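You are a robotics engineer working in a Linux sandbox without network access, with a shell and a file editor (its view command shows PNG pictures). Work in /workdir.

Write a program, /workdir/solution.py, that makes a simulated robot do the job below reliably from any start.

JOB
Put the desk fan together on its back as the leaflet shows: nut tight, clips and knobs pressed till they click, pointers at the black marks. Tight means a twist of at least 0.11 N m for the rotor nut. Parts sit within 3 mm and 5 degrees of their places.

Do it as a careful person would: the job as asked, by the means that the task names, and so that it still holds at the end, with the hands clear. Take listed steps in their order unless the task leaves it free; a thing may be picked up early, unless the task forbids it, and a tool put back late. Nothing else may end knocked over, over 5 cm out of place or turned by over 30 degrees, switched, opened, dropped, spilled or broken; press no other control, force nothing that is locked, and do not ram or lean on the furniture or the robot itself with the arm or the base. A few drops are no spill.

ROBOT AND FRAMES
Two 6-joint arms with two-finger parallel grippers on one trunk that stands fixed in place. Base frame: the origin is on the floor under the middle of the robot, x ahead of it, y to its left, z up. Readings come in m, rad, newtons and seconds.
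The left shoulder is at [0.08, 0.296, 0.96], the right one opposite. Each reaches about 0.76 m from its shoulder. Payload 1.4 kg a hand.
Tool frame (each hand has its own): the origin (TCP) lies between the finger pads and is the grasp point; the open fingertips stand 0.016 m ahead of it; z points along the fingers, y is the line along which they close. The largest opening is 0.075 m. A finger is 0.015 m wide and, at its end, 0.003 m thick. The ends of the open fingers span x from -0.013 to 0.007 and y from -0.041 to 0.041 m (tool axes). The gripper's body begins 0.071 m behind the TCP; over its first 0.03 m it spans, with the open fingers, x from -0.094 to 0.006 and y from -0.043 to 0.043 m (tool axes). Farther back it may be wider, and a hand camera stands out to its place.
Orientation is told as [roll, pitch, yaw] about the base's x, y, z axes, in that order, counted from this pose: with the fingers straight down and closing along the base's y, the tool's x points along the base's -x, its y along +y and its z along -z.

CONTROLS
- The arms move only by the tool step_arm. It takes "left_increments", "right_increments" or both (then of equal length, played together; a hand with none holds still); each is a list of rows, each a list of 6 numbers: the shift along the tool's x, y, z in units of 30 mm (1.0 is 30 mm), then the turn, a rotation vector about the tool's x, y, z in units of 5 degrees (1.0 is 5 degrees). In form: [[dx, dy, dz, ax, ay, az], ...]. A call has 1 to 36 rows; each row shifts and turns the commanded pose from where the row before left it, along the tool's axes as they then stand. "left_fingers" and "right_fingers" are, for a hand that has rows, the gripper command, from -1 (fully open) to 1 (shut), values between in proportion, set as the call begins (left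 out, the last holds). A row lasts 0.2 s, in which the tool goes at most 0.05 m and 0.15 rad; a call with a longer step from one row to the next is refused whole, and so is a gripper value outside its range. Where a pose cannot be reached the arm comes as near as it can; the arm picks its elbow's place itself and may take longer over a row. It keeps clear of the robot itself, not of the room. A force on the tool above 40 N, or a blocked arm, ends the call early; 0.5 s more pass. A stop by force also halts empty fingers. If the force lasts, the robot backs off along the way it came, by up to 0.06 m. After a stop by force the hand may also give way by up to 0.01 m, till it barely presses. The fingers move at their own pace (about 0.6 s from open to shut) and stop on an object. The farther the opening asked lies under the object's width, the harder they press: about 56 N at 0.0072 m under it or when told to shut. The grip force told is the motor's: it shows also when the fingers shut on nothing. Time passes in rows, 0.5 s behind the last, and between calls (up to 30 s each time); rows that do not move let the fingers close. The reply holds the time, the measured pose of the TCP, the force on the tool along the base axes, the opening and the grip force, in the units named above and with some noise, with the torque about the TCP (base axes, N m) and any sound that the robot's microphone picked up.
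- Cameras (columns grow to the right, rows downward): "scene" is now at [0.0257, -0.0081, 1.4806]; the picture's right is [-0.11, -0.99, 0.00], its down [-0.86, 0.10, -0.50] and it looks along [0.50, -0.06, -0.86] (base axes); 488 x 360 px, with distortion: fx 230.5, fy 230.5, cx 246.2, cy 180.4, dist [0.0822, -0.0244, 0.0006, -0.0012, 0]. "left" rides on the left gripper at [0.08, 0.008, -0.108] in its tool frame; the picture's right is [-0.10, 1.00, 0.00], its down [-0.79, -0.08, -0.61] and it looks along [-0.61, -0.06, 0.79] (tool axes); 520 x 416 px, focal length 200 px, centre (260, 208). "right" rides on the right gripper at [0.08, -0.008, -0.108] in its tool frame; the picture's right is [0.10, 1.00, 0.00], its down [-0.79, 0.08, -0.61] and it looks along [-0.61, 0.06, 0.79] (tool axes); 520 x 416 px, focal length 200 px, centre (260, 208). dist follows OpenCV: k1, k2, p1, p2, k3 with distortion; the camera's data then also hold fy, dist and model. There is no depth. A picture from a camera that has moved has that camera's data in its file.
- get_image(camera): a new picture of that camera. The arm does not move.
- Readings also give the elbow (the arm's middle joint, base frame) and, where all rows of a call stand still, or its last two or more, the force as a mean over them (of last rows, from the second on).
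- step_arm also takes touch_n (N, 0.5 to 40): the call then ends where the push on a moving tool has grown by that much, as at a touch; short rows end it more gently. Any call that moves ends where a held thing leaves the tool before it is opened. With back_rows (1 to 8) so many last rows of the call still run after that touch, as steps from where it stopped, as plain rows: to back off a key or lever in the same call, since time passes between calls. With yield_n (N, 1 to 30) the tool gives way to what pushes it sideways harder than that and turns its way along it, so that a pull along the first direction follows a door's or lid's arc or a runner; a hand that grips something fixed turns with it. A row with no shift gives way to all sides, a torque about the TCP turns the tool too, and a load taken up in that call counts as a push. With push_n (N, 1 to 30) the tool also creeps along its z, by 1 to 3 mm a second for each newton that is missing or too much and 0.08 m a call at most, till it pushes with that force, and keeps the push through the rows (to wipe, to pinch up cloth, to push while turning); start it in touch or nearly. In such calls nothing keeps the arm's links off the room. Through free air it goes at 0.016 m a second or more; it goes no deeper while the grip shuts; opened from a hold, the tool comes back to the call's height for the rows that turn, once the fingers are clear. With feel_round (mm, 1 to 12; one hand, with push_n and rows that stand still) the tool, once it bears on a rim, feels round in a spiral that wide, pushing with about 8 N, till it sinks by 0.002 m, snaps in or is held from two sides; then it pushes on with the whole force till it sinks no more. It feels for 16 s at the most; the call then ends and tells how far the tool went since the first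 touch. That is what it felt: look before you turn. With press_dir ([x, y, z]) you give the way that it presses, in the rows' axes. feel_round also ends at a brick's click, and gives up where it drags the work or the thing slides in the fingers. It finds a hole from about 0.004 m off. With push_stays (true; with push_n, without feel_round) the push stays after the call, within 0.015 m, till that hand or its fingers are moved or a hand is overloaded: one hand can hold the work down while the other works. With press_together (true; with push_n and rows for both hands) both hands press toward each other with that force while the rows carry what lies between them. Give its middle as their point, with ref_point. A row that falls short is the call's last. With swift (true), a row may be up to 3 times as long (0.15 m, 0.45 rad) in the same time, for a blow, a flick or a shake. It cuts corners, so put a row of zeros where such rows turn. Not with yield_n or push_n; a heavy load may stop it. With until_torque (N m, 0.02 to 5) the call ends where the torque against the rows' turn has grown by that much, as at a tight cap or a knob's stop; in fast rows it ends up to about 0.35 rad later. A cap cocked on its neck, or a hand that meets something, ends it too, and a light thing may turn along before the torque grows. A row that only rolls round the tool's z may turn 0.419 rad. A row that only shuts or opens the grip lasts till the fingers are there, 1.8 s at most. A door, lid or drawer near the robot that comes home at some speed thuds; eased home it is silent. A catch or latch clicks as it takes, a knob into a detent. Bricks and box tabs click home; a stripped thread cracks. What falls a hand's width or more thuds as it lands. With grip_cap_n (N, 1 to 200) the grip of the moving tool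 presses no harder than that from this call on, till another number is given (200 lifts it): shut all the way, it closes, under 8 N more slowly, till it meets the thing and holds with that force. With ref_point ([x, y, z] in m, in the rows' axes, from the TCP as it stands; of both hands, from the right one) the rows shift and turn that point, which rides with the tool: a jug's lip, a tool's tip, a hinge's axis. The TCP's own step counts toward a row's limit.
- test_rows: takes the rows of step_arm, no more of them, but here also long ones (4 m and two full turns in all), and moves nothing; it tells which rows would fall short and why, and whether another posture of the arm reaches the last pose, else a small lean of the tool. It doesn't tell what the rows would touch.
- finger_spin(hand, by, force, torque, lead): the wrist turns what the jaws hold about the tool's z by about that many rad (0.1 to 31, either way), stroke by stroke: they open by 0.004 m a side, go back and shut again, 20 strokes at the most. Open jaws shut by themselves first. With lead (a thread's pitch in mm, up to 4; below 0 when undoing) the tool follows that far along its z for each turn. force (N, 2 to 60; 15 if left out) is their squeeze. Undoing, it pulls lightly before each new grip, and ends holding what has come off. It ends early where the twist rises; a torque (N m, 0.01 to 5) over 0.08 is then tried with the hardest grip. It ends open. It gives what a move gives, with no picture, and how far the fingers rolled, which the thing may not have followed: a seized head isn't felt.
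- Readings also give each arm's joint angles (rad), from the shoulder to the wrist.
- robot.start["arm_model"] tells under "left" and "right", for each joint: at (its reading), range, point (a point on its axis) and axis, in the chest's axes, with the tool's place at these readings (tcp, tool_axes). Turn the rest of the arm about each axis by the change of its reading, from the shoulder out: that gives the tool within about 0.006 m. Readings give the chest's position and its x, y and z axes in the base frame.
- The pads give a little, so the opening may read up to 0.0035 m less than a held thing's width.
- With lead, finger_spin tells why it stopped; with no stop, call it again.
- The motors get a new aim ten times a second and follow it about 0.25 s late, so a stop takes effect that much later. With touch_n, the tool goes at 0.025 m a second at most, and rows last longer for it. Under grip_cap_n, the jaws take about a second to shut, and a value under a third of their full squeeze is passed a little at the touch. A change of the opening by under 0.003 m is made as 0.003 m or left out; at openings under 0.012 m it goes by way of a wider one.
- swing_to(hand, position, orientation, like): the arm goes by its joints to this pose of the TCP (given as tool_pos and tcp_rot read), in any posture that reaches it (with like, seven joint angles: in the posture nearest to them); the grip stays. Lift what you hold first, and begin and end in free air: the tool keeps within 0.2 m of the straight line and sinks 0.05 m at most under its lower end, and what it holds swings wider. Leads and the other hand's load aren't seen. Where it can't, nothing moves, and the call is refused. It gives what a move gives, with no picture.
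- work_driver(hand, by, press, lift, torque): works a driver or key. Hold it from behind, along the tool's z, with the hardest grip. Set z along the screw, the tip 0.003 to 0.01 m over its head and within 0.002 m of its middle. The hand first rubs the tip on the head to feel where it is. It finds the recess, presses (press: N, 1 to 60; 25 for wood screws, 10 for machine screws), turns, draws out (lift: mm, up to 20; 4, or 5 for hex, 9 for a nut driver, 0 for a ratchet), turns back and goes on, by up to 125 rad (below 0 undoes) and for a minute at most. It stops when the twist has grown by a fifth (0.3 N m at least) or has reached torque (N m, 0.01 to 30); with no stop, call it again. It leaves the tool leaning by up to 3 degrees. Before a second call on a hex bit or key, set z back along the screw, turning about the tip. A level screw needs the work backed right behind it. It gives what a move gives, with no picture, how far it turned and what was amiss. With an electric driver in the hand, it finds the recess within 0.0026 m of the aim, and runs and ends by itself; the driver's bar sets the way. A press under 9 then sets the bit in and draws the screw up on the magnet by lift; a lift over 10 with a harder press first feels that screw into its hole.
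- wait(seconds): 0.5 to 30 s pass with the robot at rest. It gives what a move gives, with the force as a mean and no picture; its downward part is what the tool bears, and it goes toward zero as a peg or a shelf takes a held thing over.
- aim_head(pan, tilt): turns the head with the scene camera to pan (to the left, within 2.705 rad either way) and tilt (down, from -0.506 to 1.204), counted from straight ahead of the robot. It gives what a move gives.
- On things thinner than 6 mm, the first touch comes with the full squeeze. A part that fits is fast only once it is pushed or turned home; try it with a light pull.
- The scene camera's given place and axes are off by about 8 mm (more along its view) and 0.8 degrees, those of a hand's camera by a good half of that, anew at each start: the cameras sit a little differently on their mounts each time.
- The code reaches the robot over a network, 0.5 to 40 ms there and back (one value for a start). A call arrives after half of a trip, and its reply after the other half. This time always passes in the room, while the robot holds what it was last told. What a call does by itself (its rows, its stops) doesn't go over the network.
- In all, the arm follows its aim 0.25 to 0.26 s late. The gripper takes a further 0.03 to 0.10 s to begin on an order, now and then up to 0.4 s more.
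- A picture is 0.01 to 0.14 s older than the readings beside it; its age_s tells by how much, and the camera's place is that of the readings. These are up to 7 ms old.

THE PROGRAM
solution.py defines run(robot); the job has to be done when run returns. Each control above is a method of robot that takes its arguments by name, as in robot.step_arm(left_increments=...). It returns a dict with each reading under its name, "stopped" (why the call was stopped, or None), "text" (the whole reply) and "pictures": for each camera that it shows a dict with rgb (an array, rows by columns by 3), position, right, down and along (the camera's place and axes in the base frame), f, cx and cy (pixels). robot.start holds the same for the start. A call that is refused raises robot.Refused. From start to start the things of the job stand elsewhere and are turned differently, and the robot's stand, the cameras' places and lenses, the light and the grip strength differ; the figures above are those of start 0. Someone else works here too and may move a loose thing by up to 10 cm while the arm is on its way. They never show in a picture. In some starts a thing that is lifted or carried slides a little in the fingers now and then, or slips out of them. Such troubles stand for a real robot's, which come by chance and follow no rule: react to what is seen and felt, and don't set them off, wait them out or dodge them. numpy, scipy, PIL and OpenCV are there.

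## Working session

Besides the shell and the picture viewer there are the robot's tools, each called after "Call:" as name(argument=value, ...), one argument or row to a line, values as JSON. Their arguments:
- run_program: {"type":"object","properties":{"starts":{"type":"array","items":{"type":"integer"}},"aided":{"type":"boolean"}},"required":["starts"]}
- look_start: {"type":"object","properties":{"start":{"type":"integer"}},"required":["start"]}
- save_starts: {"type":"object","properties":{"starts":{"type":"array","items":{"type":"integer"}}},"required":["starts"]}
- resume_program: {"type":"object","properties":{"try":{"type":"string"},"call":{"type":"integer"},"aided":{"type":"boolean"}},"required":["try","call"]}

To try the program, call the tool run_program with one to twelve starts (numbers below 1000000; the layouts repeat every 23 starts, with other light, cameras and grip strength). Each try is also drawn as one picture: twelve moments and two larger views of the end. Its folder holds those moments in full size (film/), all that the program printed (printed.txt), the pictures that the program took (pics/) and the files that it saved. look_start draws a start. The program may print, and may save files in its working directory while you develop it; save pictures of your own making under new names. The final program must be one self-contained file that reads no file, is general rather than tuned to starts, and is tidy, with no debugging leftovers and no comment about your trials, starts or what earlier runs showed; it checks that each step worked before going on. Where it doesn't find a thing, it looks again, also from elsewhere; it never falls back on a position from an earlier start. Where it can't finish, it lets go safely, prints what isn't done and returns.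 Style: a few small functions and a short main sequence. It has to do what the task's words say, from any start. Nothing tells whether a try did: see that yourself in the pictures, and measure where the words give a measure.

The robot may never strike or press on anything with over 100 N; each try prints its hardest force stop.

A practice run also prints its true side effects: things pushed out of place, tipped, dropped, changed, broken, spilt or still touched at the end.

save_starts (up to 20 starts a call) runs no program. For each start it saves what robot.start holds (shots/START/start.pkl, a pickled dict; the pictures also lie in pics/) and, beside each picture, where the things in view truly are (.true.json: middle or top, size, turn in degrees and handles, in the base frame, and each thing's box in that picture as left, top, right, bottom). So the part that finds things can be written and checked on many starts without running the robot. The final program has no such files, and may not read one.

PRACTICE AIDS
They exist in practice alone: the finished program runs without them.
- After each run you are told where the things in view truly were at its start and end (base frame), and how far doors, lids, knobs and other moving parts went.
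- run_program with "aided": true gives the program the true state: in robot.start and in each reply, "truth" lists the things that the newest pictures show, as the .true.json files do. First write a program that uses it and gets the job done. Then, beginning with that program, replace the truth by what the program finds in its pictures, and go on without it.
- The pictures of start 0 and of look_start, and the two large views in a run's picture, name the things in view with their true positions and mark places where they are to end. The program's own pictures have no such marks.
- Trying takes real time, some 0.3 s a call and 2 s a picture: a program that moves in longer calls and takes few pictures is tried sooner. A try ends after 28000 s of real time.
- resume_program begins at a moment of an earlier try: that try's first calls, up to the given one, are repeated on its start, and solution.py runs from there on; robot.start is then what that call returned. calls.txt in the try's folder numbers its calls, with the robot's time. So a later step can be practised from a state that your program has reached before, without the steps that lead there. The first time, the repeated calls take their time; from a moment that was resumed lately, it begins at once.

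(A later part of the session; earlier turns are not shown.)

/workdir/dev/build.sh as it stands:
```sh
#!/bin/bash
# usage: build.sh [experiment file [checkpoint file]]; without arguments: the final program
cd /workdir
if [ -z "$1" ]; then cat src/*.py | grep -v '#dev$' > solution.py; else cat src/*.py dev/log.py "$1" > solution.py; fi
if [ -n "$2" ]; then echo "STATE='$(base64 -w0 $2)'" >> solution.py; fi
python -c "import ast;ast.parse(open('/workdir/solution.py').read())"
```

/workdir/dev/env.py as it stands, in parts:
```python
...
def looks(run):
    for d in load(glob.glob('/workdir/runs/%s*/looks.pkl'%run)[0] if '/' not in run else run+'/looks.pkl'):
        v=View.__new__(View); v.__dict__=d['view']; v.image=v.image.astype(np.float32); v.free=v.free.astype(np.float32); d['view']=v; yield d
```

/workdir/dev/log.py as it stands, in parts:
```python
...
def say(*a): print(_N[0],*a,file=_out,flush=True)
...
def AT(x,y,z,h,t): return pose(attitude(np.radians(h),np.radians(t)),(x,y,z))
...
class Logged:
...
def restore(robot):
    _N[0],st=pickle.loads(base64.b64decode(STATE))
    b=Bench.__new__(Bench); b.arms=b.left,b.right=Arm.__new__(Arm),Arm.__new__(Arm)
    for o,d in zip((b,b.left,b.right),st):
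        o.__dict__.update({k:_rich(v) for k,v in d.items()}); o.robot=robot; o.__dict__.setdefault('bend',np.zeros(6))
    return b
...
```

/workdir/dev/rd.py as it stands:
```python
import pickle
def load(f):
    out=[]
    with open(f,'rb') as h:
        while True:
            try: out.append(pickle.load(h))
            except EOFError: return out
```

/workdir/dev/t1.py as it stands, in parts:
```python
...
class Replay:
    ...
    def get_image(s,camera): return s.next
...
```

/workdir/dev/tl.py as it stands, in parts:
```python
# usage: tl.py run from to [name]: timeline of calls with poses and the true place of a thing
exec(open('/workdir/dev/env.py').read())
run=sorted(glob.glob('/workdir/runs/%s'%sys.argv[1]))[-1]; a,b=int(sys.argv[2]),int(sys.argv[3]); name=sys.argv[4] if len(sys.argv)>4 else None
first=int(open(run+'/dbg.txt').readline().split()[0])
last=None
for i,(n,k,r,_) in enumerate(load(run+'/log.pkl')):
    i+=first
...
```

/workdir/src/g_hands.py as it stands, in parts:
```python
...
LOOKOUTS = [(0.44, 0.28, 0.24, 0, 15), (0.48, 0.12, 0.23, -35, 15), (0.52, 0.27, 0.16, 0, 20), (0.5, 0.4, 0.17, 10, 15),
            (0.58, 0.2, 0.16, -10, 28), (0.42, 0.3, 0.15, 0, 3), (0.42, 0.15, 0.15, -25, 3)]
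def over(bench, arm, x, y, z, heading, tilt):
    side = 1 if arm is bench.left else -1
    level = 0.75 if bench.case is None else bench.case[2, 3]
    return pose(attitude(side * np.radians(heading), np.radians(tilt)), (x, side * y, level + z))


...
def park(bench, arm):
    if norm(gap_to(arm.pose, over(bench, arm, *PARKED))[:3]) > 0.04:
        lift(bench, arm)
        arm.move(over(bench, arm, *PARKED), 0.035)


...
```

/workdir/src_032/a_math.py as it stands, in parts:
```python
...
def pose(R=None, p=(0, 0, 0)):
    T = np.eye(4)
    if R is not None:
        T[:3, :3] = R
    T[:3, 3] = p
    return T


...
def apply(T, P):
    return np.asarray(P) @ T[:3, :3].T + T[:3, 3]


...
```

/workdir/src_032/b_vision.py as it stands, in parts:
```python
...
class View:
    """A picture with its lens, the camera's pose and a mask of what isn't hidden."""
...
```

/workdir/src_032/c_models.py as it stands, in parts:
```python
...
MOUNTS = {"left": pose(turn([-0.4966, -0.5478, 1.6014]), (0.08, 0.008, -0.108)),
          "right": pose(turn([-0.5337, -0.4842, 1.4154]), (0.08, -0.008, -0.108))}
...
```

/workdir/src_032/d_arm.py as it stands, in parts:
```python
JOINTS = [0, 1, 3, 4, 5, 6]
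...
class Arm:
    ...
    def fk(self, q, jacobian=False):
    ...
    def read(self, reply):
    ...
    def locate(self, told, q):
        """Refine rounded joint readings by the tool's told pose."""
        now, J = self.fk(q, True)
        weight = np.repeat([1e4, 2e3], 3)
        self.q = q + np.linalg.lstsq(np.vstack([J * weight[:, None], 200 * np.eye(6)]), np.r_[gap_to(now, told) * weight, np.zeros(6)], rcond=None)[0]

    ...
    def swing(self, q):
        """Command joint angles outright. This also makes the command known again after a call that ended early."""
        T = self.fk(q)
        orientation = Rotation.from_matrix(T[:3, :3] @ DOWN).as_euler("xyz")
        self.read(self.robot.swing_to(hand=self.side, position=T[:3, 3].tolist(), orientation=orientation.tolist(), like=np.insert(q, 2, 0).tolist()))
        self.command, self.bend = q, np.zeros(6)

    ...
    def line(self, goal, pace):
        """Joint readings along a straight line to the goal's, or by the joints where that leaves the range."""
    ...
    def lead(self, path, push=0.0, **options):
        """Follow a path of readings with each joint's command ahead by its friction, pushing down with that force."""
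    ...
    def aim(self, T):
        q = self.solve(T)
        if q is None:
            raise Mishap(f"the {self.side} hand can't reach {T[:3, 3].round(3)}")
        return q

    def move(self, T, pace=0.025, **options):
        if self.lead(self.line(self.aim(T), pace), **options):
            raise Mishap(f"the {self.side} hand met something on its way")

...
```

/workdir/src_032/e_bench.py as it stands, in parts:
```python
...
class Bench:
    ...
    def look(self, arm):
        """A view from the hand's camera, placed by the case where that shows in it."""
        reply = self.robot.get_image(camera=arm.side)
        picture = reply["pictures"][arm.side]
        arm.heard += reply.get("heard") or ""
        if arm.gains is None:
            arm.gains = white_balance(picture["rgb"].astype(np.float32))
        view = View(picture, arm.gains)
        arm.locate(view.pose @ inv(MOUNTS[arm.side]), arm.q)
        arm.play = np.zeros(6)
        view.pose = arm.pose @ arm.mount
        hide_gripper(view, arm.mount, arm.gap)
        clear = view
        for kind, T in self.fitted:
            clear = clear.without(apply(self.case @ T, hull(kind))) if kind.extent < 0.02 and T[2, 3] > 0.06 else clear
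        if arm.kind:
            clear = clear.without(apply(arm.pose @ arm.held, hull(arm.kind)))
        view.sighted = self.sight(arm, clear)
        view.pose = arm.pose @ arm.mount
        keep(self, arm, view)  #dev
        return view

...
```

View /workdir/v/a.png

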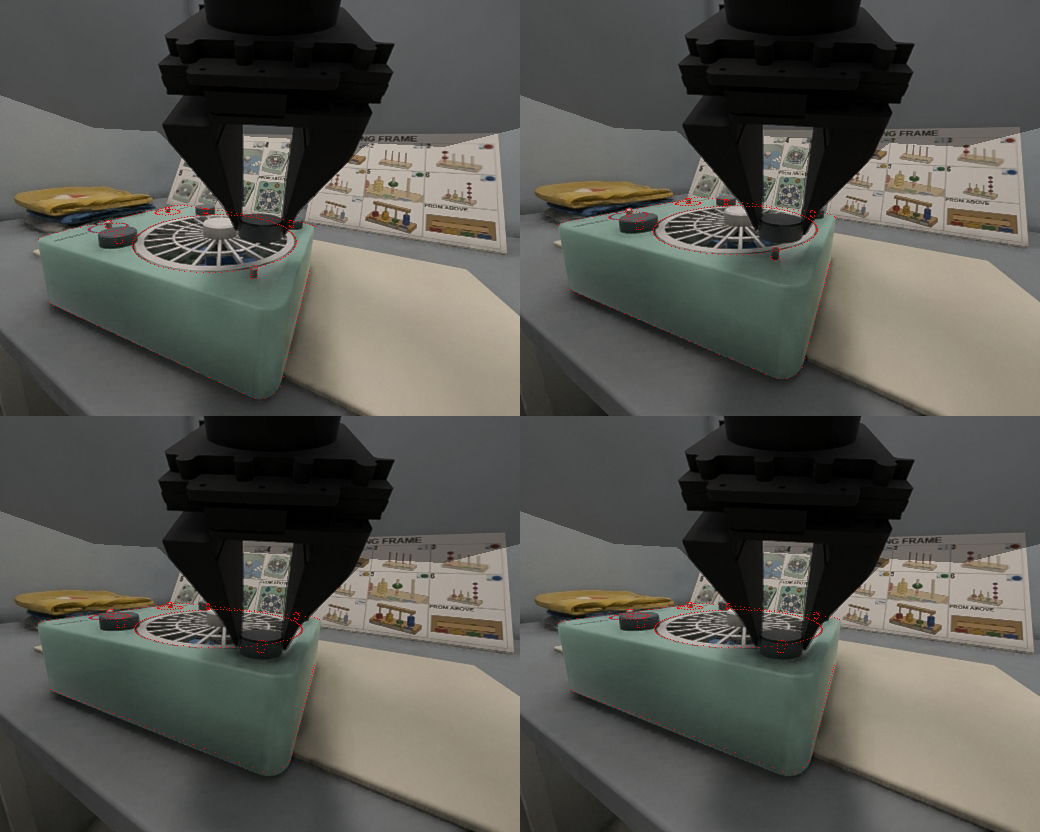

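```bash
cd /workdir && cat > dev/pv.py <<'E'
# usage: pv.py run cols scale n1 n2 ...: the program's pictures, upright
import sys,cv2,numpy as np,glob
sys.path.insert(0,'/workdir/dev')
from rd import load
run=sorted(glob.glob('/workdir/runs/%s'%sys.argv[1]))[-1]; cols,sc=int(sys.argv[2]),float(sys.argv[3]); ims=[]
first=int(open(run+'/dbg.txt').readline().split()[0]); L=list(load(run+'/log.pkl'))
for n in sys.argv[4:]:
    (c,p),=L[int(n)-first][2]['pictures'].items(); im=np.ascontiguousarray(p['rgb'][:,:,::-1])
    im=cv2.resize(im if c=='scene' else im[::-1,::-1],(int(520*sc),int(416*sc)),interpolation=cv2.INTER_AREA); cv2.putText(im,n,(3,14),0,0.5,(0,255,255),1); ims.append(im)
while len(ims)%cols: ims.append(ims[0]*0)
cv2.imwrite('/workdir/v/a.png',np.vstack([np.hstack(ims[i:i+cols]) for i in range(0,len(ims),cols)]))
E
python dev/pv.py 033_start10 4 0.6 301 302 306 308 351 352 370 371
```

```text
(no output)
```

View /workdir/v/a.png

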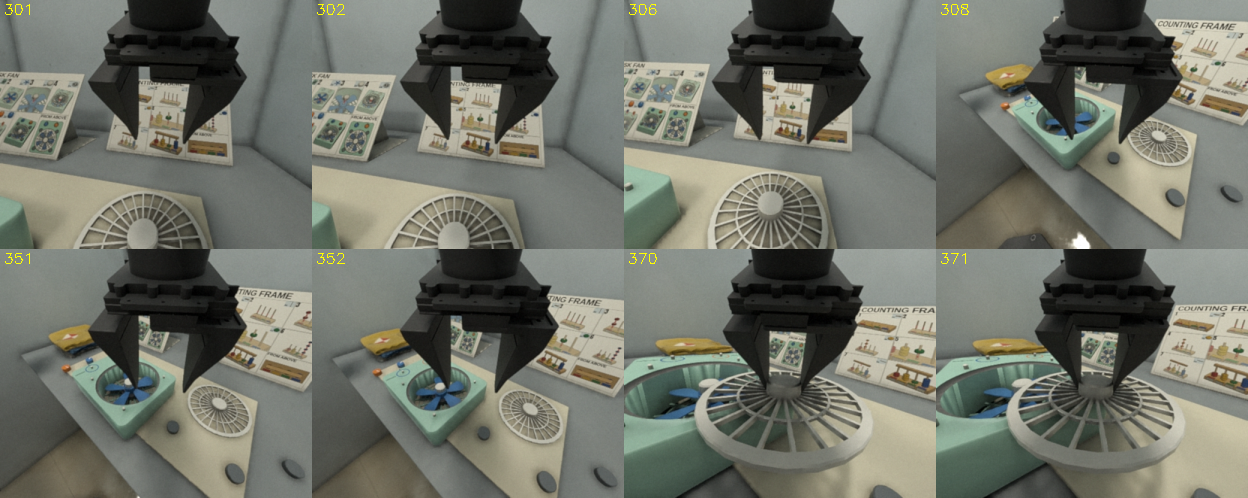

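```bash
cd /workdir && ls runs/033_start10/ck*; cat > dev/e18.py <<'E'
def run(robot):
    robot=Logged(robot); b=restore(robot); a=b.right
    say('cmd',a.command,'q',a.q)
    r=robot.wait(seconds=0.5); a.read(r); say('now',a.q)
    def series(n=5):
        for _ in range(n):
            v=b.look(a); say('  ',v.sighted,'q-cmd',(a.q-a.command).round(3),'play',a.play.round(3))
    park(b,b.left)
    for T in (over(b,a,*LOOKOUTS[1]),AT(0.63,-0.2,0.883,25,32),over(b,a,*LOOKOUTS[1]),AT(0.63,-0.2,0.883,25,32),AT(0.52,-0.02,0.883,35,32),over(b,a,*LOOKOUTS[0])):
        a.move(T,0.03); say('moved',a.command.round(2),(a.q-a.command).round(3),a.force); series()
E
dev/build.sh dev/e18.py runs/033_start10/ck_270.pkl
```

```text
runs/033_start10/ck_0.pkl
runs/033_start10/ck_19.pkl
runs/033_start10/ck_270.pkl
runs/033_start10/ck_59.pkl
```

Call:
resume_program(
  try="033_start10",
  call=270,
  aided=true,
)

```text
start 10: the program ran to its end; ended at 505 s after 39 calls; force stops 0; side effects: none; picture: runs/034_start10/film.png
truly, at the start (base frame, m): fan rotor middle [0.649, 0.211, 0.76], turned -90.0 degrees; front grille middle [0.645, -0.22, 0.758], turned -90.0 degrees; rotor nut middle [0.535, 0.15, 0.755], turned 180.0 degrees; grille clip middle [0.51, -0.15, 0.754], turned 180.0 degrees; grille clip middle [0.506, -0.292, 0.754], turned 151.0 degrees; grille clip middle [0.592, -0.388, 0.746], turned 60.0 degrees; grille clip middle [0.49, 0.21, 0.754], turned 180.0 degrees; speed knob middle [0.535, 0.275, 0.756], turned -55.0 degrees; timer knob middle [0.452, 0.295, 0.756], turned -154.0 degrees; room door lever middle [0.338, -0.684, 1.021], turned to -0.0 degrees (shut 0.0, open 40.0); yellow t-shirt middle [0.593, 0.46, 0.792],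 its own corners (two of the hem, then the upper outer ends) [[0.704, 0.485, 0.795], [0.701, 0.41, 0.789], [0.621, 0.393, 0.791], [0.624, 0.523, 0.792]], the middle of its top edge [0.705, 0.462, 0.791], 27% lying open; folded t-shirt middle [0.613, 0.452, 0.771], turned -89.0 degrees; folded t-shirt middle [0.611, 0.455, 0.75], turned -91.0 degrees
truly, at the end (base frame, m): fan rotor middle [0.478, 0.007, 0.782], turned 98.0 degrees; front grille middle [0.645, -0.22, 0.758], turned -90.0 degrees; rotor nut middle [0.478, 0.004, 0.802], turned 152.0 degrees; grille clip middle [0.51, -0.15, 0.754], turned 180.0 degrees; grille clip middle [0.506, -0.292, 0.754], turned 151.0 degrees; grille clip middle [0.592, -0.388, 0.746], turned 60.0 degrees; grille clip middle [0.49, 0.21, 0.754], turned 180.0 degrees; speed knob middle [0.535, 0.275, 0.756], turned -55.0 degrees; timer knob middle [0.452, 0.295, 0.756], turned -154.0 degrees; yellow t-shirt middle [0.593, 0.46, 0.792], its own corners (two of the hem, then the upper outer ends) [[0.704, 0.485, 0.795], [0.701, 0.41, 0.789], [0.621, 0.393, 0.791], [0.624, 0.523, 0.792]], the middle of its top edge [0.705, 0.462, 0.791], 27% lying open; desk fan case middle [0.502, -0.003, 0.786], turned -107.0 degrees; folded t-shirt middle [0.613, 0.452, 0.771], turned -89.0 degrees; folded t-shirt middle [0.611, 0.455, 0.75], turned -91.0 degrees; drying board middle [0.595, 0.0, 0.744], turned -90.0 degrees
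truly, parts that move: room door lever turns from 0 (shut) to 40 (open) degrees: -0 at the start, -0 to -0 on the way, -0 at the end
```

```bash
cd /workdir && cat runs/034*/dbg.txt | sed 's/  */ /g'
```

```text
270 cmd [-0.2104 0.0306 1.7112 1.3336 1.5313 -0.2325] q [-0.1992 0.0519 1.6881 1.3205 1.5389 -0.2126]
271 now [-0.2026 0.0448 1.6933 1.333 1.5332 -0.2231]
274 moved [ 0.38 0.75 0.82 1.43 1.51 -0.23] [-0.005 0.016 -0.059 0.029 0.007 0.006] [6.5 2. 3.3]
275 True q-cmd [-0.001 0.015 -0.056 0.028 0.007 0.01 ] play [-0. -0.003 0.009 -0.005 0.002 -0.002]
276 True q-cmd [-0.001 0.015 -0.05 0.027 0.007 0.01 ] play [-0.001 -0.002 0.01 -0.004 0.002 -0.002]
277 True q-cmd [-0.001 0.014 -0.049 0.026 0.008 0.009] play [-0. -0.002 0.009 -0.003 0.002 -0.001]
278 True q-cmd [-0.001 0.014 -0.049 0.026 0.007 0.009] play [-0. -0.002 0.008 -0.003 0.001 -0.001]
279 True q-cmd [-0.001 0.014 -0.049 0.026 0.008 0.009] play [-0. -0.001 0.006 -0.002 0.001 -0.001]
280 moved [ 0.11 1. 0.81 0.88 1.41 -0.27] [ 0.001 0.029 -0.088 0.057 0.014 0. ] [-7. -0.3 0.7]
281 True q-cmd [ 0.004 0.027 -0.084 0.054 0.014 0.003] play [ 0.006 -0.007 0.018 -0.003 -0.002 0.002]
282 True q-cmd [ 0.004 0.026 -0.083 0.054 0.014 0.003] play [ 0.005 -0.005 0.015 -0.001 -0.002 0.002]
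283 True q-cmd [ 0.003 0.026 -0.082 0.053 0.014 0.003] play [ 0.005 -0.004 0.012 -0.001 -0.002 0.001]
284 True q-cmd [ 0.003 0.025 -0.082 0.053 0.014 0.003] play [ 0.005 -0.004 0.012 -0.001 -0.001 0.002]
285 True q-cmd [ 0.003 0.025 -0.082 0.053 0.014 0.003] play [ 0.004 -0.003 0.009 -0. -0.002 0.001]
286 moved [ 0.37 0.7 0.84 1.42 1.52 -0.22] [-0.006 0.051 -0.057 0.015 -0.005 -0.009] [2.3 0.9 0.1]
287 True q-cmd [-0.002 0.049 -0.055 0.013 -0.004 -0.006] play [-0.001 0. 0.003 -0.003 0.001 -0.001]
288 True q-cmd [-0.002 0.049 -0.054 0.013 -0.004 -0.006] play [-0.001 0.001 0. -0.002 0.001 -0.002]
289 True q-cmd [-0.002 0.049 -0.055 0.013 -0.004 -0.006] play [-0.002 0. 0.002 -0.003 0.001 -0.001]
290 True q-cmd [-0.002 0.049 -0.055 0.013 -0.004 -0.006] play [-0.002 0.001 0.001 -0.002 0. -0.002]
291 True q-cmd [-0.002 0.049 -0.055 0.013 -0.004 -0.006] play [-0.001 0.001 0.001 -0.002 0.001 -0.001]
292 moved [ 0.11 0.99 0.82 0.89 1.41 -0.27] [ 0.006 0.02 -0.069 0.04 0.015 0.002] [7.7 1.9 1. ]
293 True q-cmd [ 0.008 0.017 -0.062 0.035 0.015 0.005] play [ 0.004 -0.002 0.007 0.002 -0.002 0.002]
294 True q-cmd [ 0.008 0.015 -0.053 0.031 0.015 0.005] play [ 0.004 -0. 0.003 0.002 -0.001 0.001]
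295 True q-cmd [ 0.008 0.014 -0.051 0.029 0.015 0.005] play [ 0.004 0. 0.002 0.002 -0.001 0.002]
296 True q-cmd [ 0.008 0.014 -0.051 0.029 0.015 0.005] play [ 0.004 -0. 0.002 0.002 -0.001 0.002]
297 True q-cmd [ 0.008 0.014 -0.051 0.029 0.015 0.005] play [ 0.003 -0.001 0.003 0.002 -0.001 0.002]
298 moved [ 0.5 0.74 1.25 0.68 1.54 -0.09] [-0.009 0.042 -0.014 0.015 -0.006 -0.014] [-1.6 -0.8 -3.1]
299 True q-cmd [-0.004 0.042 -0.013 0.013 -0.003 -0.009] play [-0. -0.001 0.001 0.002 -0.002 -0.002]
300 True q-cmd [-0.003 0.042 -0.013 0.013 -0.003 -0.009] play [-0.001 -0.001 0.001 0.002 -0.001 -0.001]
301 True q-cmd [-0.003 0.042 -0.013 0.013 -0.003 -0.009] play [-0.001 -0.001 0. 0.002 -0.001 -0.002]
302 True q-cmd [-0.002 0.043 -0.014 0.013 -0.003 -0.01 ] play [-0.001 -0.001 0. 0.003 -0.001 -0.001]
303 True q-cmd [-0.002 0.042 -0.014 0.013 -0.004 -0.01 ] play [-0.001 -0.001 0. 0.002 -0.001 -0.001]
304 moved [0.02 0.33 1.36 1.26 1.59 0.02] [ 0.006 0.024 0.001 -0.013 -0.001 0.009] [ 4.2 1.3 -0.1]
305 True q-cmd [ 0.01 0.021 0.004 -0.015 -0.001 0.013] play [ 0. 0.004 -0.01 -0.001 -0.001 0.003]
306 True q-cmd [ 0.01 0.021 0.004 -0.015 -0.001 0.014] play [ 0. 0.003 -0.008 -0.002 -0.001 0.003]
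307 True q-cmd [ 0.01 0.021 0.004 -0.015 -0.001 0.014] play [ 0.001 0.002 -0.007 -0.001 -0.001 0.002]
308 True q-cmd [ 0.01 0.021 0.004 -0.015 -0. 0.014] play [ 0.001 0.002 -0.007 -0.001 -0.001 0.002]
309 True q-cmd [ 0.01 0.021 0.004 -0.015 -0. 0.014] play [ 0.001 0.002 -0.007 -0.001 -0.001 0.002]
```

```bash
cd /workdir && python - <<'E'
exec(open('/workdir/dev/env.py').read())
L=list(load('runs/033_start10/log.pkl'))
for i in list(range(329,375)):
    n,k,r,_=L[i]
    if n=='get_image':
        p=list(r['pictures'].values())[0]; print(i,'   pic',p['position'],p['age_s'])
    elif 'right_increments' in k or k.get('hand')=='right':
        rows=np.array(k.get('right_increments',[[0]*6]))
        print(i,n,r['t'],np.array(r['right_joint angles'])[JOINTS],r['right_tool_pos'],r['right_force'],len(rows),(rows[-1]).round(2))
E
```

```text
329    pic [ 0.2156 -0.368   1.0891] 0.014
331 step_arm 567.1 [0.028 0.356 1.386 1.255 1.576 0.024] [0.4147, -0.2902, 0.981] [-5.7, 0.3, -1.8] 5 [-0.78  0.46  0.12  0.06 -0.31 -0.04]
332    pic [ 0.3196 -0.2965  1.0762] 0.021
333 step_arm 571.5 [ 0.145  1.056  0.737  0.812  1.567 -0.021] [0.6415, -0.2154, 0.8663] [2.3, -0.5, 1.8] 9 [-0.55  0.14  0.79 -0.06 -0.5  -0.21]
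334    pic [ 0.5197 -0.2417  0.9178] 0.042
335 step_arm 574.4 [ 0.14   1.129  0.953  0.574  1.576 -0.026] [0.6294, -0.2221, 0.7723] [-6.4, -0.3, 0.7] 5 [ 0.36 -0.03  0.5   0.01  0.13 -0.  ]
336    pic [ 0.5105 -0.2468  0.8306] 0.025
337 step_arm 576.4 [ 0.138  1.101  0.691  0.902  1.574 -0.026] [0.6266, -0.2228, 0.8482] [3.0, 0.3, -1.8] 5 [-0.09 -0.   -0.29 -0.01  0.21 -0.  ]
338    pic [ 0.5101 -0.2473  0.9113] 0.046
339 step_arm 578.6 [ 0.14   1.101  0.688  0.906  1.573 -0.026] [0.6263, -0.2224, 0.8493] [4.1, 0.9, 1.3] 3 [ 0.12  0.02  0.16 -0.02  0.12  0.02]
340 step_arm 579.3 [ 0.14   1.101  0.688  0.906  1.574 -0.026] [0.6262, -0.2222, 0.8492] [0.0, 0.7, -0.9] 1 [0. 0. 0. 0. 0. 0.]
341 step_arm 580.2 [ 0.141  1.147  0.574  1.011  1.574 -0.026] [0.622, -0.222, 0.8538] [3.2, 0.0, -0.8] 2 [-0.14 -0.   -0.29  0.   -0.   -0.  ]
342    pic [ 0.5078 -0.2464  0.9209] 0.043
343 step_arm 582.2 [ 0.141  1.182  0.501  1.077  1.574 -0.026] [0.6175, -0.2221, 0.8531] [-4.5, -0.5, -1.8] 2 [-0.08 -0.   -0.18  0.   -0.   -0.  ]
344 step_arm 583.1 [ 0.138  1.112  0.595  0.902  1.567 -0.03 ] [0.646, -0.2195, 0.8734] [-12.6, -2.4, -1.2] 2 [-0.47 -0.05  0.04  0.01 -0.76  0.  ]
345    pic [ 0.5247 -0.2456  0.9261] 0.039
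346    pic [ 0.5219 -0.246   0.9253] 0.024
347 step_arm 585.6 [ 0.14   1.089  0.625  0.89   1.567 -0.03 ] [0.6446, -0.2192, 0.8776] [-8.4, -1.2, -1.9] 3 [ 0.01  0.03 -0.05  0.01  0.02  0.01]
348 step_arm 586.3 [ 0.14   1.091  0.625  0.89   1.567 -0.03 ] [0.6447, -0.2192, 0.8775] [-8.3, -1.2, -1.3] 1 [-0.  0.  0.  0.  0.  0.]
349    pic [ 0.5231 -0.2452  0.9292] 0.035
350 step_arm 588.7 [ 0.368  0.714  0.901  1.398  1.518 -0.236] [0.4607, -0.1468, 0.9645] [-3.2, -1.7, -3.5] 8 [ 0.28  0.65 -0.57 -0.23  0.38 -0.59]
351    pic [ 0.3885 -0.2073  1.0606] 0.044
352    pic [ 0.3884 -0.2072  1.0602] 0.026
353 step_arm 592.8 [ 0.143  1.124  0.602  0.892  1.557 -0.033] [0.6453, -0.2153, 0.8649] [10.4, 2.3, 1.3] 8 [-0.42 -0.45  0.68  0.24 -0.57  0.59]
354    pic [ 0.5252 -0.2431  0.9186] 0.025
355    pic [ 0.528  -0.2428  0.9189] 0.023
356 step_arm 595.7 [ 0.147  1.14   0.581  0.892  1.555 -0.033] [0.6482, -0.2127, 0.8635] [9.1, 1.3, 0.7] 3 [-0.    0.04 -0.   -0.03  0.   -0.05]
357 step_arm 596.4 [ 0.145  1.14   0.581  0.892  1.555 -0.033] [0.648, -0.2132, 0.8635] [3.6, 0.7, 0.8] 1 [ 0. -0.  0.  0. -0. -0.]
358    pic [ 0.5272 -0.2416  0.916 ] 0.03
359 step_arm 598.9 [ 0.372  0.728  0.871  1.414  1.515 -0.23 ] [0.4614, -0.1442, 0.9659] [0.6, 0.1, -1.7] 8 [ 0.33  0.65 -0.59 -0.23  0.43 -0.57]
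360    pic [ 0.3895 -0.2053  1.0617] 0.015
361 step_arm 602.7 [ 0.134  1.011  0.805  0.698  1.555 -0.028] [0.656, -0.218, 0.8792] [-12.2, -1.7, -2.1] 8 [-0.41 -0.48  0.71  0.29 -0.71  0.58]
362    pic [ 0.5303 -0.2456  0.9196] 0.045
363 step_arm 605.8 [ 0.133  1.15   0.864  0.602  1.564 -0.035] [0.6454, -0.2221, 0.7869] [-6.4, 0.0, 0.1] 5 [ 0.11 -0.03  0.39  0.03  0.01 -0.01]
364    pic [ 0.5244 -0.2485  0.8406] 0.021
365 step_arm 607.4 [ 0.133  1.204  0.876  0.536  1.567 -0.035] [0.6465, -0.2224, 0.7574] [-1.6, 0.1, 0.8] 4 [ 0.1  -0.01  0.21  0.02 -0.02  0.02]
366 step_arm 608.8 [ 0.133  1.203  0.883  0.525  1.571 -0.035] [0.6479, -0.2227, 0.7574] [-0.5, 0.7, 1.8] 1 [-0. -0.  0. -0.  0. -0.]
367 step_arm 610.4 [ 0.133  1.168  0.565  0.932  1.571 -0.033] [0.6403, -0.224, 0.8497] [6.6, 0.7, -0.9] 5 [-0.08 -0.   -0.29 -0.01  0.27 -0.  ]
368 step_arm 611.2 [ 0.134  1.14   0.529  1.007  1.573 -0.035] [0.6336, -0.2245, 0.8718] [-6.2, -1.2, -2.2] 1 [ 0.03 -0.   -0.69 -0.01  0.29 -0.  ]
369 step_arm 613.5 [ 0.557  0.833  1.117  0.62   1.593 -0.059] [0.5375, -0.0107, 0.8773] [-7.3, -6.7, -1.1] 9 [ 0.01  0.93  0.35 -0.3   0.05 -0.51]
370    pic [ 0.4354 -0.0839  0.9249] 0.032
371    pic [ 0.4292 -0.0833  0.9206] 0.034
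372 step_arm 616.2 [ 0.15   0.944  0.941  0.749  1.571 -0.033] [0.6177, -0.2175, 0.8648] [-11.8, -1.5, -2.0] 8 [-0.16 -0.94  0.1   0.27  0.03  0.56]
373    pic [ 0.4982 -0.2448  0.9203] 0.017
374 step_arm 618.1 [ 0.14   1.065  1.091  0.49   1.566 -0.033] [0.6182, -0.2219, 0.7705] [0.2, -0.2, 1.6] 5 [ 0.28 -0.02  0.55 -0.   -0.01  0.  ]
```

```bash
cd /workdir && cat > dev/e18.py <<'E'
def run(robot):
    robot=Logged(robot); b=restore(robot); a=b.right
    a.read(robot.start); a.swing(a.q)
    def tell(tag):
        g=[x for x in _T[0] if x['name']=='front grille']
        P=a.fk(a.q+a.offset)
        say(tag,a.q.round(3),(a.q-a.command).round(3),a.force,(apply(inv(P),g[0]['centre'])*1000).round() if g else None,g and g[0]['tilt'])
    def series(n=3):
        tell('moved')
        for _ in range(n):
            a.read(robot.wait(seconds=0.5)); robot.get_image(camera='right'); tell('     ')
    series(1)
    far=a.q.copy()
    for q in (a.aim(AT(0.5,-0.25,0.9,5,32)),far,a.aim(AT(0.5,-0.25,0.9,5,32)),a.aim(AT(0.58,-0.25,0.9,5,32)),a.aim(AT(0.45,-0.25,0.9,5,15))):
        a.lead(a.line(q,0.03)); series()
E
dev/build.sh dev/e18.py runs/033_start10/ck_270.pkl
```

```text
(no output)
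```

Call:
resume_program(
  try="033_start10",
  call=368,
  aided=true,
)

```text
start 10: the program ran to its end; ended at 641 s after 38 calls; force stops 0; side effects: bf grille is still touched; picture: runs/035_start10/film.png
truly, at the start (base frame, m): fan rotor middle [0.649, 0.211, 0.76], turned -90.0 degrees; front grille middle [0.645, -0.22, 0.758], turned -90.0 degrees; rotor nut middle [0.535, 0.15, 0.755], turned 180.0 degrees; grille clip middle [0.51, -0.15, 0.754], turned 180.0 degrees; grille clip middle [0.506, -0.292, 0.754], turned 151.0 degrees; grille clip middle [0.592, -0.388, 0.746], turned 60.0 degrees; grille clip middle [0.49, 0.21, 0.754], turned 180.0 degrees; speed knob middle [0.535, 0.275, 0.756], turned -55.0 degrees; timer knob middle [0.452, 0.295, 0.756], turned -154.0 degrees; room door lever middle [0.338, -0.684, 1.021], turned to -0.0 degrees (shut 0.0, open 40.0); yellow t-shirt middle [0.593, 0.46, 0.792], its own corners (two of the hem, then the upper outer ends) [[0.704, 0.485, 0.795], [0.701, 0.41, 0.789], [0.621, 0.393, 0.791], [0.624, 0.523, 0.792]], the middle of its top edge [0.705, 0.462, 0.791], 27% lying open; folded t-shirt middle [0.613, 0.452, 0.771], turned -89.0 degrees; folded t-shirt middle [0.611, 0.455, 0.75], turned -91.0 degrees
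truly, at the end (base frame, m): fan rotor middle [0.518, 0.01, 0.782], turned -160.0 degrees; front grille middle [0.43, -0.267, 0.884], turned -95.0 degrees; rotor nut middle [0.522, 0.011, 0.802], turned -105.0 degrees; grille clip middle [0.51, -0.15, 0.754], turned 180.0 degrees; grille clip middle [0.506, -0.292, 0.754], turned 151.0 degrees; grille clip middle [0.592, -0.388, 0.746], turned 60.0 degrees; grille clip middle [0.49, 0.21, 0.754], turned 180.0 degrees; speed knob middle [0.535, 0.275, 0.756], turned -55.0 degrees; timer knob middle [0.452, 0.295, 0.756], turned -154.0 degrees; yellow t-shirt middle [0.593, 0.46, 0.792], its own corners (two of the hem, then the upper outer ends) [[0.704, 0.485, 0.795], [0.701, 0.41, 0.789], [0.621, 0.393, 0.791], [0.624, 0.523, 0.792]], the middle of its top edge [0.705, 0.462, 0.791], 27% lying open; drying board middle [0.595, 0.0, 0.744], turned -90.0 degrees; desk fan case middle [0.523, 0.035, 0.786], turned -4.0 degrees; folded t-shirt middle [0.613, 0.452, 0.771], turned -89.0 degrees; folded t-shirt middle [0.611, 0.455, 0.75], turned -91.0 degrees
truly, parts that move: room door lever turns from 0 (shut) to 40 (open) degrees: -0 at the start, -0 to -0 on the way, -0 at the end
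```

```bash
cd /workdir && cat runs/035*/dbg.txt | sed 's/  */ /g'
```

```text
271 moved [ 0.134 1.125 0.558 0.99 1.569 -0.035] [-0.001 -0.016 0.033 -0.018 -0.003 -0. ] [-11. -1. -2.] [ 40. -13. -1.] 4
273 [ 0.134 1.127 0.553 0.993 1.571 -0.035] [-0. -0.015 0.028 -0.016 -0.001 -0. ] [-4.1 0.1 -0.2] [ 40. -13. -1.] 4
274 moved [ 0.088 0.386 1.78 0.544 1.582 -0.005] [ 0.004 0.018 0.01 0.011 -0.009 -0.008] [ 3.3 0. -2.4] [ 71. -10. 10.] 11
276 [ 0.088 0.383 1.803 0.539 1.584 -0.002] [ 0.004 0.015 0.034 0.006 -0.007 -0.005] [-2.4 0.3 -3.9] [ 25. -10. 2.] 6
278 [ 0.088 0.382 1.793 0.54 1.583 -0.003] [ 0.003 0.014 0.024 0.007 -0.008 -0.006] [-3.2 0. -2.9] [ 24. -10. 1.] 6
280 [ 0.088 0.383 1.792 0.541 1.583 -0.003] [ 0.003 0.014 0.022 0.008 -0.008 -0.006] [-1.7 -0.4 -1.7] [ 24. -10. 2.] 6
281 moved [ 0.134 1.157 0.531 1.024 1.57 -0.028] [-0.003 0.018 -0.012 0.023 0.004 0.012] [9.8 0.6 0.5] [ -6. -16. -14.] 1
283 [ 0.134 1.176 0.523 1.025 1.57 -0.028] [-0.003 0.037 -0.02 0.024 0.004 0.012] [10.8 1.4 -0.4] [ 0. -16. -15.] 1
285 [ 0.134 1.175 0.527 1.024 1.571 -0.028] [-0.003 0.037 -0.016 0.023 0.004 0.012] [10.5 1.8 0.3] [ 39. -16. 1.] 7
287 [ 0.134 1.174 0.535 1.021 1.571 -0.028] [-0.002 0.035 -0.008 0.02 0.005 0.012] [10.1 1.1 -0.5] [ 40. -16. 1.] 7
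288 moved [ 0.083 0.378 1.782 0.543 1.578 -0.005] [-0.001 0.013 0.012 0.013 -0.013 -0.008] [ 3. -0.6 -1.8] [ 67. -10. 9.] 11
290 [ 0.084 0.375 1.801 0.538 1.579 -0.005] [-0.001 0.01 0.031 0.007 -0.013 -0.008] [-1.5 -0.7 -2.1] [ 24. -10. 1.] 6
292 [ 0.084 0.375 1.798 0.538 1.579 -0.005] [-0. 0.01 0.028 0.007 -0.013 -0.007] [-2. 0.4 -2.3] [ 25. -10. 2.] 6
294 [ 0.084 0.375 1.796 0.539 1.579 -0.005] [-0. 0.01 0.026 0.008 -0.013 -0.008] [-3.1 -0.6 -2.6] [ 25. -11. 2.] 6
295 moved [ 0.072 0.689 1.296 0.715 1.58 -0.014] [ 0.007 -0.009 0.012 0.005 0.009 0.01 ] [-8.5 -0.2 -2.5] [ 26. -14. 2.] 5
297 [ 0.071 0.689 1.294 0.716 1.58 -0.014] [ 0.007 -0.008 0.01 0.006 0.009 0.01 ] [-4.2 -0.5 -1.9] [ 26. -13. 2.] 5
299 [ 0.071 0.688 1.298 0.713 1.58 -0.014] [ 0.007 -0.01 0.013 0.003 0.009 0.01 ] [-4.5 -0.4 -0.6] [ 26. -13. 2.] 5
301 [ 0.071 0.688 1.297 0.713 1.58 -0.014] [ 0.006 -0.01 0.013 0.003 0.009 0.009] [-5.2 -0.7 -1.6] [ 26. -13. 2.] 5
302 moved [0.089 0.447 1.612 0.927 1.58 0. ] [-0.011 0.02 -0.006 -0.01 -0.001 -0.017] [ 3.3 0.2 -1.3] [ 25. -12. 8.] 21
304 [ 0.089 0.447 1.613 0.927 1.578 -0. ] [-0.012 0.02 -0.006 -0.011 -0.003 -0.017] [ 3.4 -0.3 -0.4] [ 25. -11. 7.] 21
306 [ 0.089 0.446 1.614 0.926 1.578 -0. ] [-0.012 0.019 -0.005 -0.011 -0.003 -0.017] [ 2.7 -0.9 -0.7] [ 25. -11. 7.] 21
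308 [ 0.089 0.446 1.614 0.926 1.577 -0.002] [-0.011 0.019 -0.005 -0.011 -0.003 -0.019] [ 3.4 0. -1. ] [ 25. -11. 7.] 21
```

```bash
cd /workdir && cat > dev/plays.py <<'E'
exec(open('/workdir/dev/env.py').read())
for run in sorted(glob.glob('/workdir/runs/%s*'%sys.argv[1])):
    D=[(d['side'],d['n'],d['view']['sighted'],d['play'],d['offset']) for d in load(run+'/looks.pkl')]
    for side in ('left','right'):
        P=np.array([d[3] for d in D if d[0]==side and d[2]]); N=[d[1] for d in D if d[0]==side and d[2]]
        if len(P): print(run[-11:],side[0],len(P),sum(d[0]==side and not d[2] for d in D),'sd',(P.std(0)*1000).round(1),'max',(np.abs(P).max(0)*1000).round(),'off',([d[4] for d in D if d[0]==side][-1]*1000).round())
E
python dev/plays.py 03[23]
```

```text
/032_start0 l 78 1 sd [1.7 2.5 4.3 2.5 2.1 1.4] max [ 4. 10. 20.  7.  5.  5.] off [ 12.   8. -11.  55.  26.   4.]
/032_start0 r 56 3 sd [2.6 2.9 3.7 2.5 1.7 2. ] max [ 8.  9. 12.  8.  6.  7.] off [-13.  12. -14.  70.  -7. -31.]
032_start13 l 66 1 sd [2.  3.7 7.2 2.5 2.2 1.8] max [ 4. 10. 39.  8.  5.  7.] off [-12.  20. -26. 110.  23.  31.]
032_start13 r 52 5 sd [2.2 1.7 3.4 2.5 1.4 1.5] max [ 6.  6. 11.  6.  4.  7.] off [15. -5. -3. 58. 28. -1.]
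/032_start3 l 112 7 sd [1.9 4.2 7.6 2.8 1.9 1.9] max [ 5. 21. 36.  8.  5. 12.] off [ -3.   1.  -0. -11.   5.  -1.]
/032_start3 r 37 5 sd [2.4 2.2 4.7 1.5 1.7 1.8] max [ 8.  5. 13.  4.  4.  7.] off [-24.  15. -23.  18. -31.  80.]
/032_start6 l 51 4 sd [1.5 1.9 3.6 2.  2.1 1.5] max [ 4.  5. 10.  6.  6.  4.] off [ 18.   4.  -2. -14.  -1.  43.]
/032_start6 r 67 8 sd [2.4 2.1 3.8 3.  2.  1.3] max [ 8.  7. 15.  7.  5.  4.] off [-20.   8.   0.  38.  23. -33.]
033_start10 l 64 0 sd [1.9 2.8 4.1 3.  4.3 1.6] max [ 6. 10. 13. 11. 14.  5.] off [-68.  13. -12.  33. -39.  22.]
033_start10 r 11 20 sd [ 2.9  3.  14.8  1.6  3.8  1.6] max [ 6.  9. 40.  3.  8.  4.] off [ 32.  -4.  -8. -84.   6.  30.]
033_start11 l 70 6 sd [2.  2.4 5.  2.2 2.2 1.2] max [ 5.  6. 20.  6.  5.  4.] off [ -2.  -2.   4. -28.  30.  20.]
033_start11 r 60 4 sd [2.  1.2 2.4 1.6 1.5 1.3] max [ 6.  3. 10.  5.  4.  4.] off [ 14.   5.  -8. -38.  33.  63.]
033_start12 l 59 3 sd [1.9 2.3 4.4 2.  2.5 1.6] max [ 5.  9. 18.  7.  6.  4.] off [ 38.  10.  -7. -23.  14. -16.]
033_start12 r 79 10 sd [2.2 2.3 3.5 2.7 1.7 1.7] max [ 6.  6. 15.  9.  4.  5.] off [-30.   9.  -8.  73.  44.  -7.]
/033_start4 l 67 2 sd [2.  2.4 4.9 2.  2.3 1.9] max [ 5.  6. 19.  7.  6.  6.] off [ -5.   7.   4. -28.  16.  74.]
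/033_start4 r 58 5 sd [1.8 1.5 2.4 3.3 2.  1.1] max [ 5.  6. 11.  8.  6.  3.] off [ 21.   4.  -8. -30.  67. -35.]
/033_start5 l 34 0 sd [ 2.   4.7 11.   5.8  1.7  2.1] max [ 4. 13. 31. 17.  6.  6.] off [  7.   6. -19.  68.  31. -20.]
/033_start5 r 3 0 sd [2.4 2.8 3.9 2.1 2.8 1.1] max [4. 6. 9. 5. 4. 2.] off [-11.  -4.  10.  32. -22. -75.]
/033_start7 l 67 3 sd [1.9 2.9 6.4 2.7 2.2 1.8] max [ 4.  9. 30.  9.  6.  6.] off [ -8.  21. -27.  60.  57.  11.]
/033_start7 r 62 4 sd [2.  1.2 2.7 3.2 1.6 1.3] max [ 5.  3. 14.  9.  4.  5.] off [ 32.   4.  -2. -19.  45. -42.]
/033_start8 l 62 4 sd [1.9 1.6 4.2 1.8 2.  1. ] max [ 5.  5. 19.  6.  5.  4.] off [14. 10. -4. 27. 66. 25.]
/033_start8 r 63 4 sd [1.8 2.1 2.4 2.7 2.  1.2] max [4. 5. 8. 8. 6. 3.] off [ 7.  9. -1. 20. 30. 33.]
/033_start9 l 80 2 sd [1.9 2.3 4.3 2.6 1.7 1.3] max [ 5.  6. 24.  7.  5.  5.] off [-13.  14. -17.  54.  34.   9.]
/033_start9 r 40 5 sd [2.1 2.3 3.5 1.8 2.3 1.9] max [ 6.  6. 14.  5.  8.  4.] off [ 29.  14. -25.   4.  14. -23.]
```

```bash
cd /workdir && python - <<'E'
exec(open('/workdir/dev/env.py').read())
for run in sorted(glob.glob('/workdir/runs/03[23]*')):
    L=[(n,k,{a:b for a,b in r.items() if 'joint ang' in a}) for n,k,r,_ in load(run+'/log.pkl')]
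    for d in load(run+'/looks.pkl'):
        if abs(d['play'][2])>0.016:
            s=d['side']; qs=[(np.array(r[s+'_joint angles'])[JOINTS],len(k.get(s+'_increments',[]))) for n,k,r in L[:d['n']] if s+'_increments' in k or k.get('hand')==s][-2:]
            print(run[-8:],s[0],d['n'],d['kind'],'play',(d['play'][1:4]*1000).round(),'q',d['q'][1:4].round(2),'dq',(qs[1][0]-qs[0][0])[1:4].round(2),qs[1][1])
E
```

```text
2_start0 l 296 clip play [ -2. -20.   7.] q [1.03 0.89 0.78] dq [-0.01  0.03 -0.02] 3
_start13 l 480 orange knob play [-10.  39.  -8.] q [0.98 0.77 0.91] dq [ 0.63 -1.03  0.34] 11
2_start3 l 75 nut play [ 21. -36.   8.] q [0.91 1.08 0.87] dq [ 0.   -0.02 -0.  ] 1
2_start3 l 78 nut play [ 19. -34.   7.] q [0.9  1.15 0.82] dq [ 0.    0.01 -0.  ] 3
2_start3 l 81 nut play [ 19. -30.   7.] q [0.89 1.14 0.85] dq [-0.01  0.03 -0.02] 1
2_start3 l 84 nut play [ 14. -26.   8.] q [0.89 1.19 0.8 ] dq [ 0.  0. -0.] 3
2_start3 l 87 nut play [ 18. -28.   8.] q [0.89 1.16 0.84] dq [ 0.   -0.02  0.03] 2
2_start3 l 90 nut play [ 11. -21.   7.] q [0.89 1.18 0.8 ] dq [ 0.  0. -0.] 3
2_start3 l 409 clip play [  6. -23.   3.] q [0.99 0.98 0.72] dq [ 0.01 -0.    0.01] 3
2_start3 l 582 orange knob play [ -1. -20.   6.] q [1.04 0.84 1.01] dq [ 0.    0.01 -0.  ] 3
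_start10 r 351 None play [-3. 39. -2.] q [0.71 0.9  1.4 ] dq [-0.38  0.28  0.51] 8
_start10 r 360 None play [-3. 40. -3.] q [0.73 0.87 1.41] dq [-0.41  0.29  0.52] 8
_start11 l 344 clip play [  6. -20.   6.] q [1.08 0.82 0.73] dq [0.01 0.   0.  ] 3
_start11 l 345 clip play [  5. -18.   5.] q [1.08 0.82 0.73] dq [0.01 0.   0.  ] 3
_start12 l 351 clip play [  7. -18.   7.] q [0.99 0.97 0.64] dq [-0.    0.03 -0.02] 3
3_start4 l 332 clip play [  4. -19.   7.] q [1.09 0.79 0.74] dq [ 0.02 -0.01  0.01] 3
3_start4 l 333 clip play [  4. -19.   6.] q [1.09 0.79 0.74] dq [ 0.02 -0.01  0.01] 3
3_start5 l 52 rotor play [  9. -17.   4.] q [0.7  1.54 0.32] dq [0.01 0.01 0.  ] 3
3_start5 l 99 None play [ -6.  19. -12.] q [1.05 0.63 1.31] dq [-0.  0. -0.] 1
3_start5 l 102 None play [ -6.  17. -10.] q [1.05 0.63 1.31] dq [-0.  0.  0.] 1
3_start5 l 106 None play [-11.  29. -16.] q [1.07 0.56 1.38] dq [ 0.02 -0.09  0.07] 2
3_start5 l 109 None play [-11.  27. -16.] q [1.07 0.56 1.38] dq [ 0. -0.  0.] 1
3_start5 l 112 None play [ -9.  25. -14.] q [1.08 0.56 1.38] dq [0. 0. 0.] 1
3_start5 l 115 None play [-13.  31. -17.] q [1.08 0.54 1.39] dq [0. 0. 0.] 1
3_start7 l 91 nut play [  6. -18.   9.] q [0.99 1.   0.76] dq [ 0.01 -0.    0.01] 3
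3_start7 l 306 clip play [  8. -30.   9.] q [1.06 0.84 0.72] dq [ 0.    0.02 -0.01] 3
3_start7 l 307 clip play [  6. -27.   8.] q [1.06 0.85 0.72] dq [ 0.    0.02 -0.01] 3
3_start8 l 325 clip play [  4. -19.   2.] q [1.02 0.92 0.65] dq [ 0.02 -0.01  0.02] 3
3_start8 l 326 clip play [  3. -19.   6.] q [1.02 0.92 0.65] dq [ 0.02 -0.01  0.02] 3
3_start9 l 339 clip play [  0. -24.   7.] q [1.03 0.9  0.71] dq [ 0.  0. -0.] 3
```

```bash
cd /workdir && cat > dev/e18.py <<'E'
import time
def run(robot):
    robot=Logged(robot); b=restore(robot); a=b.right
    a.read(robot.start); a.swing(a.q)
    def dev():
        g=[x for x in _T[0] if x['name']=='front grille']
        return int(apply(inv(a.fk(a.q+a.offset)),g[0]['centre'])[0]*1000)
    def series(tag,n=10):
        out=[(round(a.q[2],3),dev())]
        for _ in range(n):
            time.sleep(0.1)
            p=robot.get_image(camera='right')['pictures']['right']
            a.locate(View(p).pose@inv(MOUNTS['right']),a.q); out.append((round(a.q[2],3),dev()))
        say(tag,a.command[1:4].round(2),' '.join('%.3f:%d'%o for o in out))
    far=a.q.copy(); near=a.aim(AT(0.5,-0.25,0.9,5,32)); mid=a.aim(AT(0.6,-0.25,0.9,5,32))
    for tag,q,pace in (('near',near,0.03),('far',far,0.03),('near slow',near,0.01),('far slow',far,0.01),('mid',mid,0.03),('near',near,0.03),('mid',mid,0.03)):
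        a.lead(a.line(q,pace)); series(tag)
E
dev/build.sh dev/e18.py runs/033_start10/ck_270.pkl
```

```text
(no output)
```

Call:
resume_program(
  try="033_start10",
  call=368,
  aided=true,
)

```text
start 10: the program ran to its end; ended at 650 s after 80 calls; force stops 0; side effects: bf grille is still touched; picture: runs/036_start10/film.png
truly, at the start (base frame, m): fan rotor middle [0.649, 0.211, 0.76], turned -90.0 degrees; front grille middle [0.645, -0.22, 0.758], turned -90.0 degrees; rotor nut middle [0.535, 0.15, 0.755], turned 180.0 degrees; grille clip middle [0.51, -0.15, 0.754], turned 180.0 degrees; grille clip middle [0.506, -0.292, 0.754], turned 151.0 degrees; grille clip middle [0.592, -0.388, 0.746], turned 60.0 degrees; grille clip middle [0.49, 0.21, 0.754], turned 180.0 degrees; speed knob middle [0.535, 0.275, 0.756], turned -55.0 degrees; timer knob middle [0.452, 0.295, 0.756], turned -154.0 degrees; room door lever middle [0.338, -0.684, 1.021], turned to -0.0 degrees (shut 0.0, open 40.0); yellow t-shirt middle [0.593, 0.46, 0.792], its own corners (two of the hem, then the upper outer ends) [[0.704, 0.485, 0.795], [0.701, 0.41, 0.789], [0.621, 0.393, 0.791], [0.624, 0.523, 0.792]], the middle of its top edge [0.705, 0.462, 0.791], 27% lying open; folded t-shirt middle [0.613, 0.452, 0.771], turned -89.0 degrees; folded t-shirt middle [0.611, 0.455, 0.75], turned -91.0 degrees
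truly, at the end (base frame, m): fan rotor middle [0.518, 0.01, 0.782], turned -160.0 degrees; front grille middle [0.58, -0.266, 0.881], turned -95.0 degrees; rotor nut middle [0.522, 0.011, 0.802], turned -105.0 degrees; grille clip middle [0.51, -0.15, 0.754], turned 180.0 degrees; grille clip middle [0.506, -0.292, 0.754], turned 151.0 degrees; grille clip middle [0.592, -0.388, 0.746], turned 60.0 degrees; grille clip middle [0.49, 0.21, 0.754], turned 180.0 degrees; speed knob middle [0.535, 0.275, 0.756], turned -55.0 degrees; timer knob middle [0.452, 0.295, 0.756], turned -154.0 degrees; drying board middle [0.595, 0.0, 0.744], turned -90.0 degrees; desk fan case middle [0.523, 0.035, 0.786], turned -4.0 degrees; yellow t-shirt middle [0.593, 0.46, 0.792], its own corners (two of the hem, then the upper outer ends) [[0.704, 0.485, 0.795], [0.701, 0.41, 0.789], [0.621, 0.393, 0.791], [0.624, 0.523, 0.792]], the middle of its top edge [0.705, 0.462, 0.791], 27% lying open; folded t-shirt middle [0.613, 0.452, 0.771], turned -89.0 degrees; folded t-shirt middle [0.611, 0.455, 0.75], turned -91.0 degrees; leaflet middle [0.989, -0.225, 0.873], turned -90.0 degrees
truly, parts that move: room door lever turns from 0 (shut) to 40 (open) degrees: -0 at the start, -0 to -0 on the way, -0 at the end
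```

```bash
cd /workdir && cat runs/036*/dbg.txt | sed 's/  */ /g'; tail -30 runs/036*/calls.txt | head -14 | tr '\n' ';'
```

```text
282 near [0.37 1.77 0.53] 1.776:71 1.789:66 1.802:59 1.802:54 1.799:49 1.798:44 1.799:38 1.800:32 1.800:27 1.796:24 1.792:24
293 far [1.14 0.55 1. ] 0.564:-5 0.560:-8 0.554:-10 0.545:-14 0.544:-16 0.542:-16 0.537:-12 0.538:-8 0.536:-4 0.536:0 0.536:5
305 near slow [0.36 1.77 0.53] 1.766:23 1.770:23 1.770:23 1.770:23 1.770:23 1.770:23 1.770:23 1.770:23 1.770:23 1.770:23 1.770:23
317 far slow [1.14 0.55 1. ] 0.555:20 0.555:24 0.551:28 0.552:34 0.557:37 0.562:37 0.563:37 0.564:37 0.564:37 0.564:37 0.564:37
328 mid [0.76 1.15 0.76] 1.173:78 1.178:73 1.185:67 1.186:63 1.185:58 1.185:53 1.186:47 1.185:42 1.186:37 1.186:32 1.186:28
339 near [0.36 1.77 0.53] 1.758:23 1.761:23 1.761:23 1.761:23 1.760:23 1.760:23 1.760:23 1.760:23 1.760:23 1.760:23 1.760:23
350 mid [0.79 1.14 0.77] 1.142:27 1.146:27 1.146:27 1.146:27 1.146:27 1.146:27 1.146:27 1.146:27 1.146:27 1.146:26 1.146:26
419 643.1 s get_image;420 643.2 s get_image;421 643.4 s get_image;422 643.5 s get_image;423 643.6 s get_image;424 643.7 s get_image;425 643.8 s get_image;426 644.0 s get_image;427 645.7 s step_arm;428 645.8 s get_image;429 645.9 s get_image;430 646.0 s get_image;431 646.2 s get_image;432 646.3 s get_image;
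```

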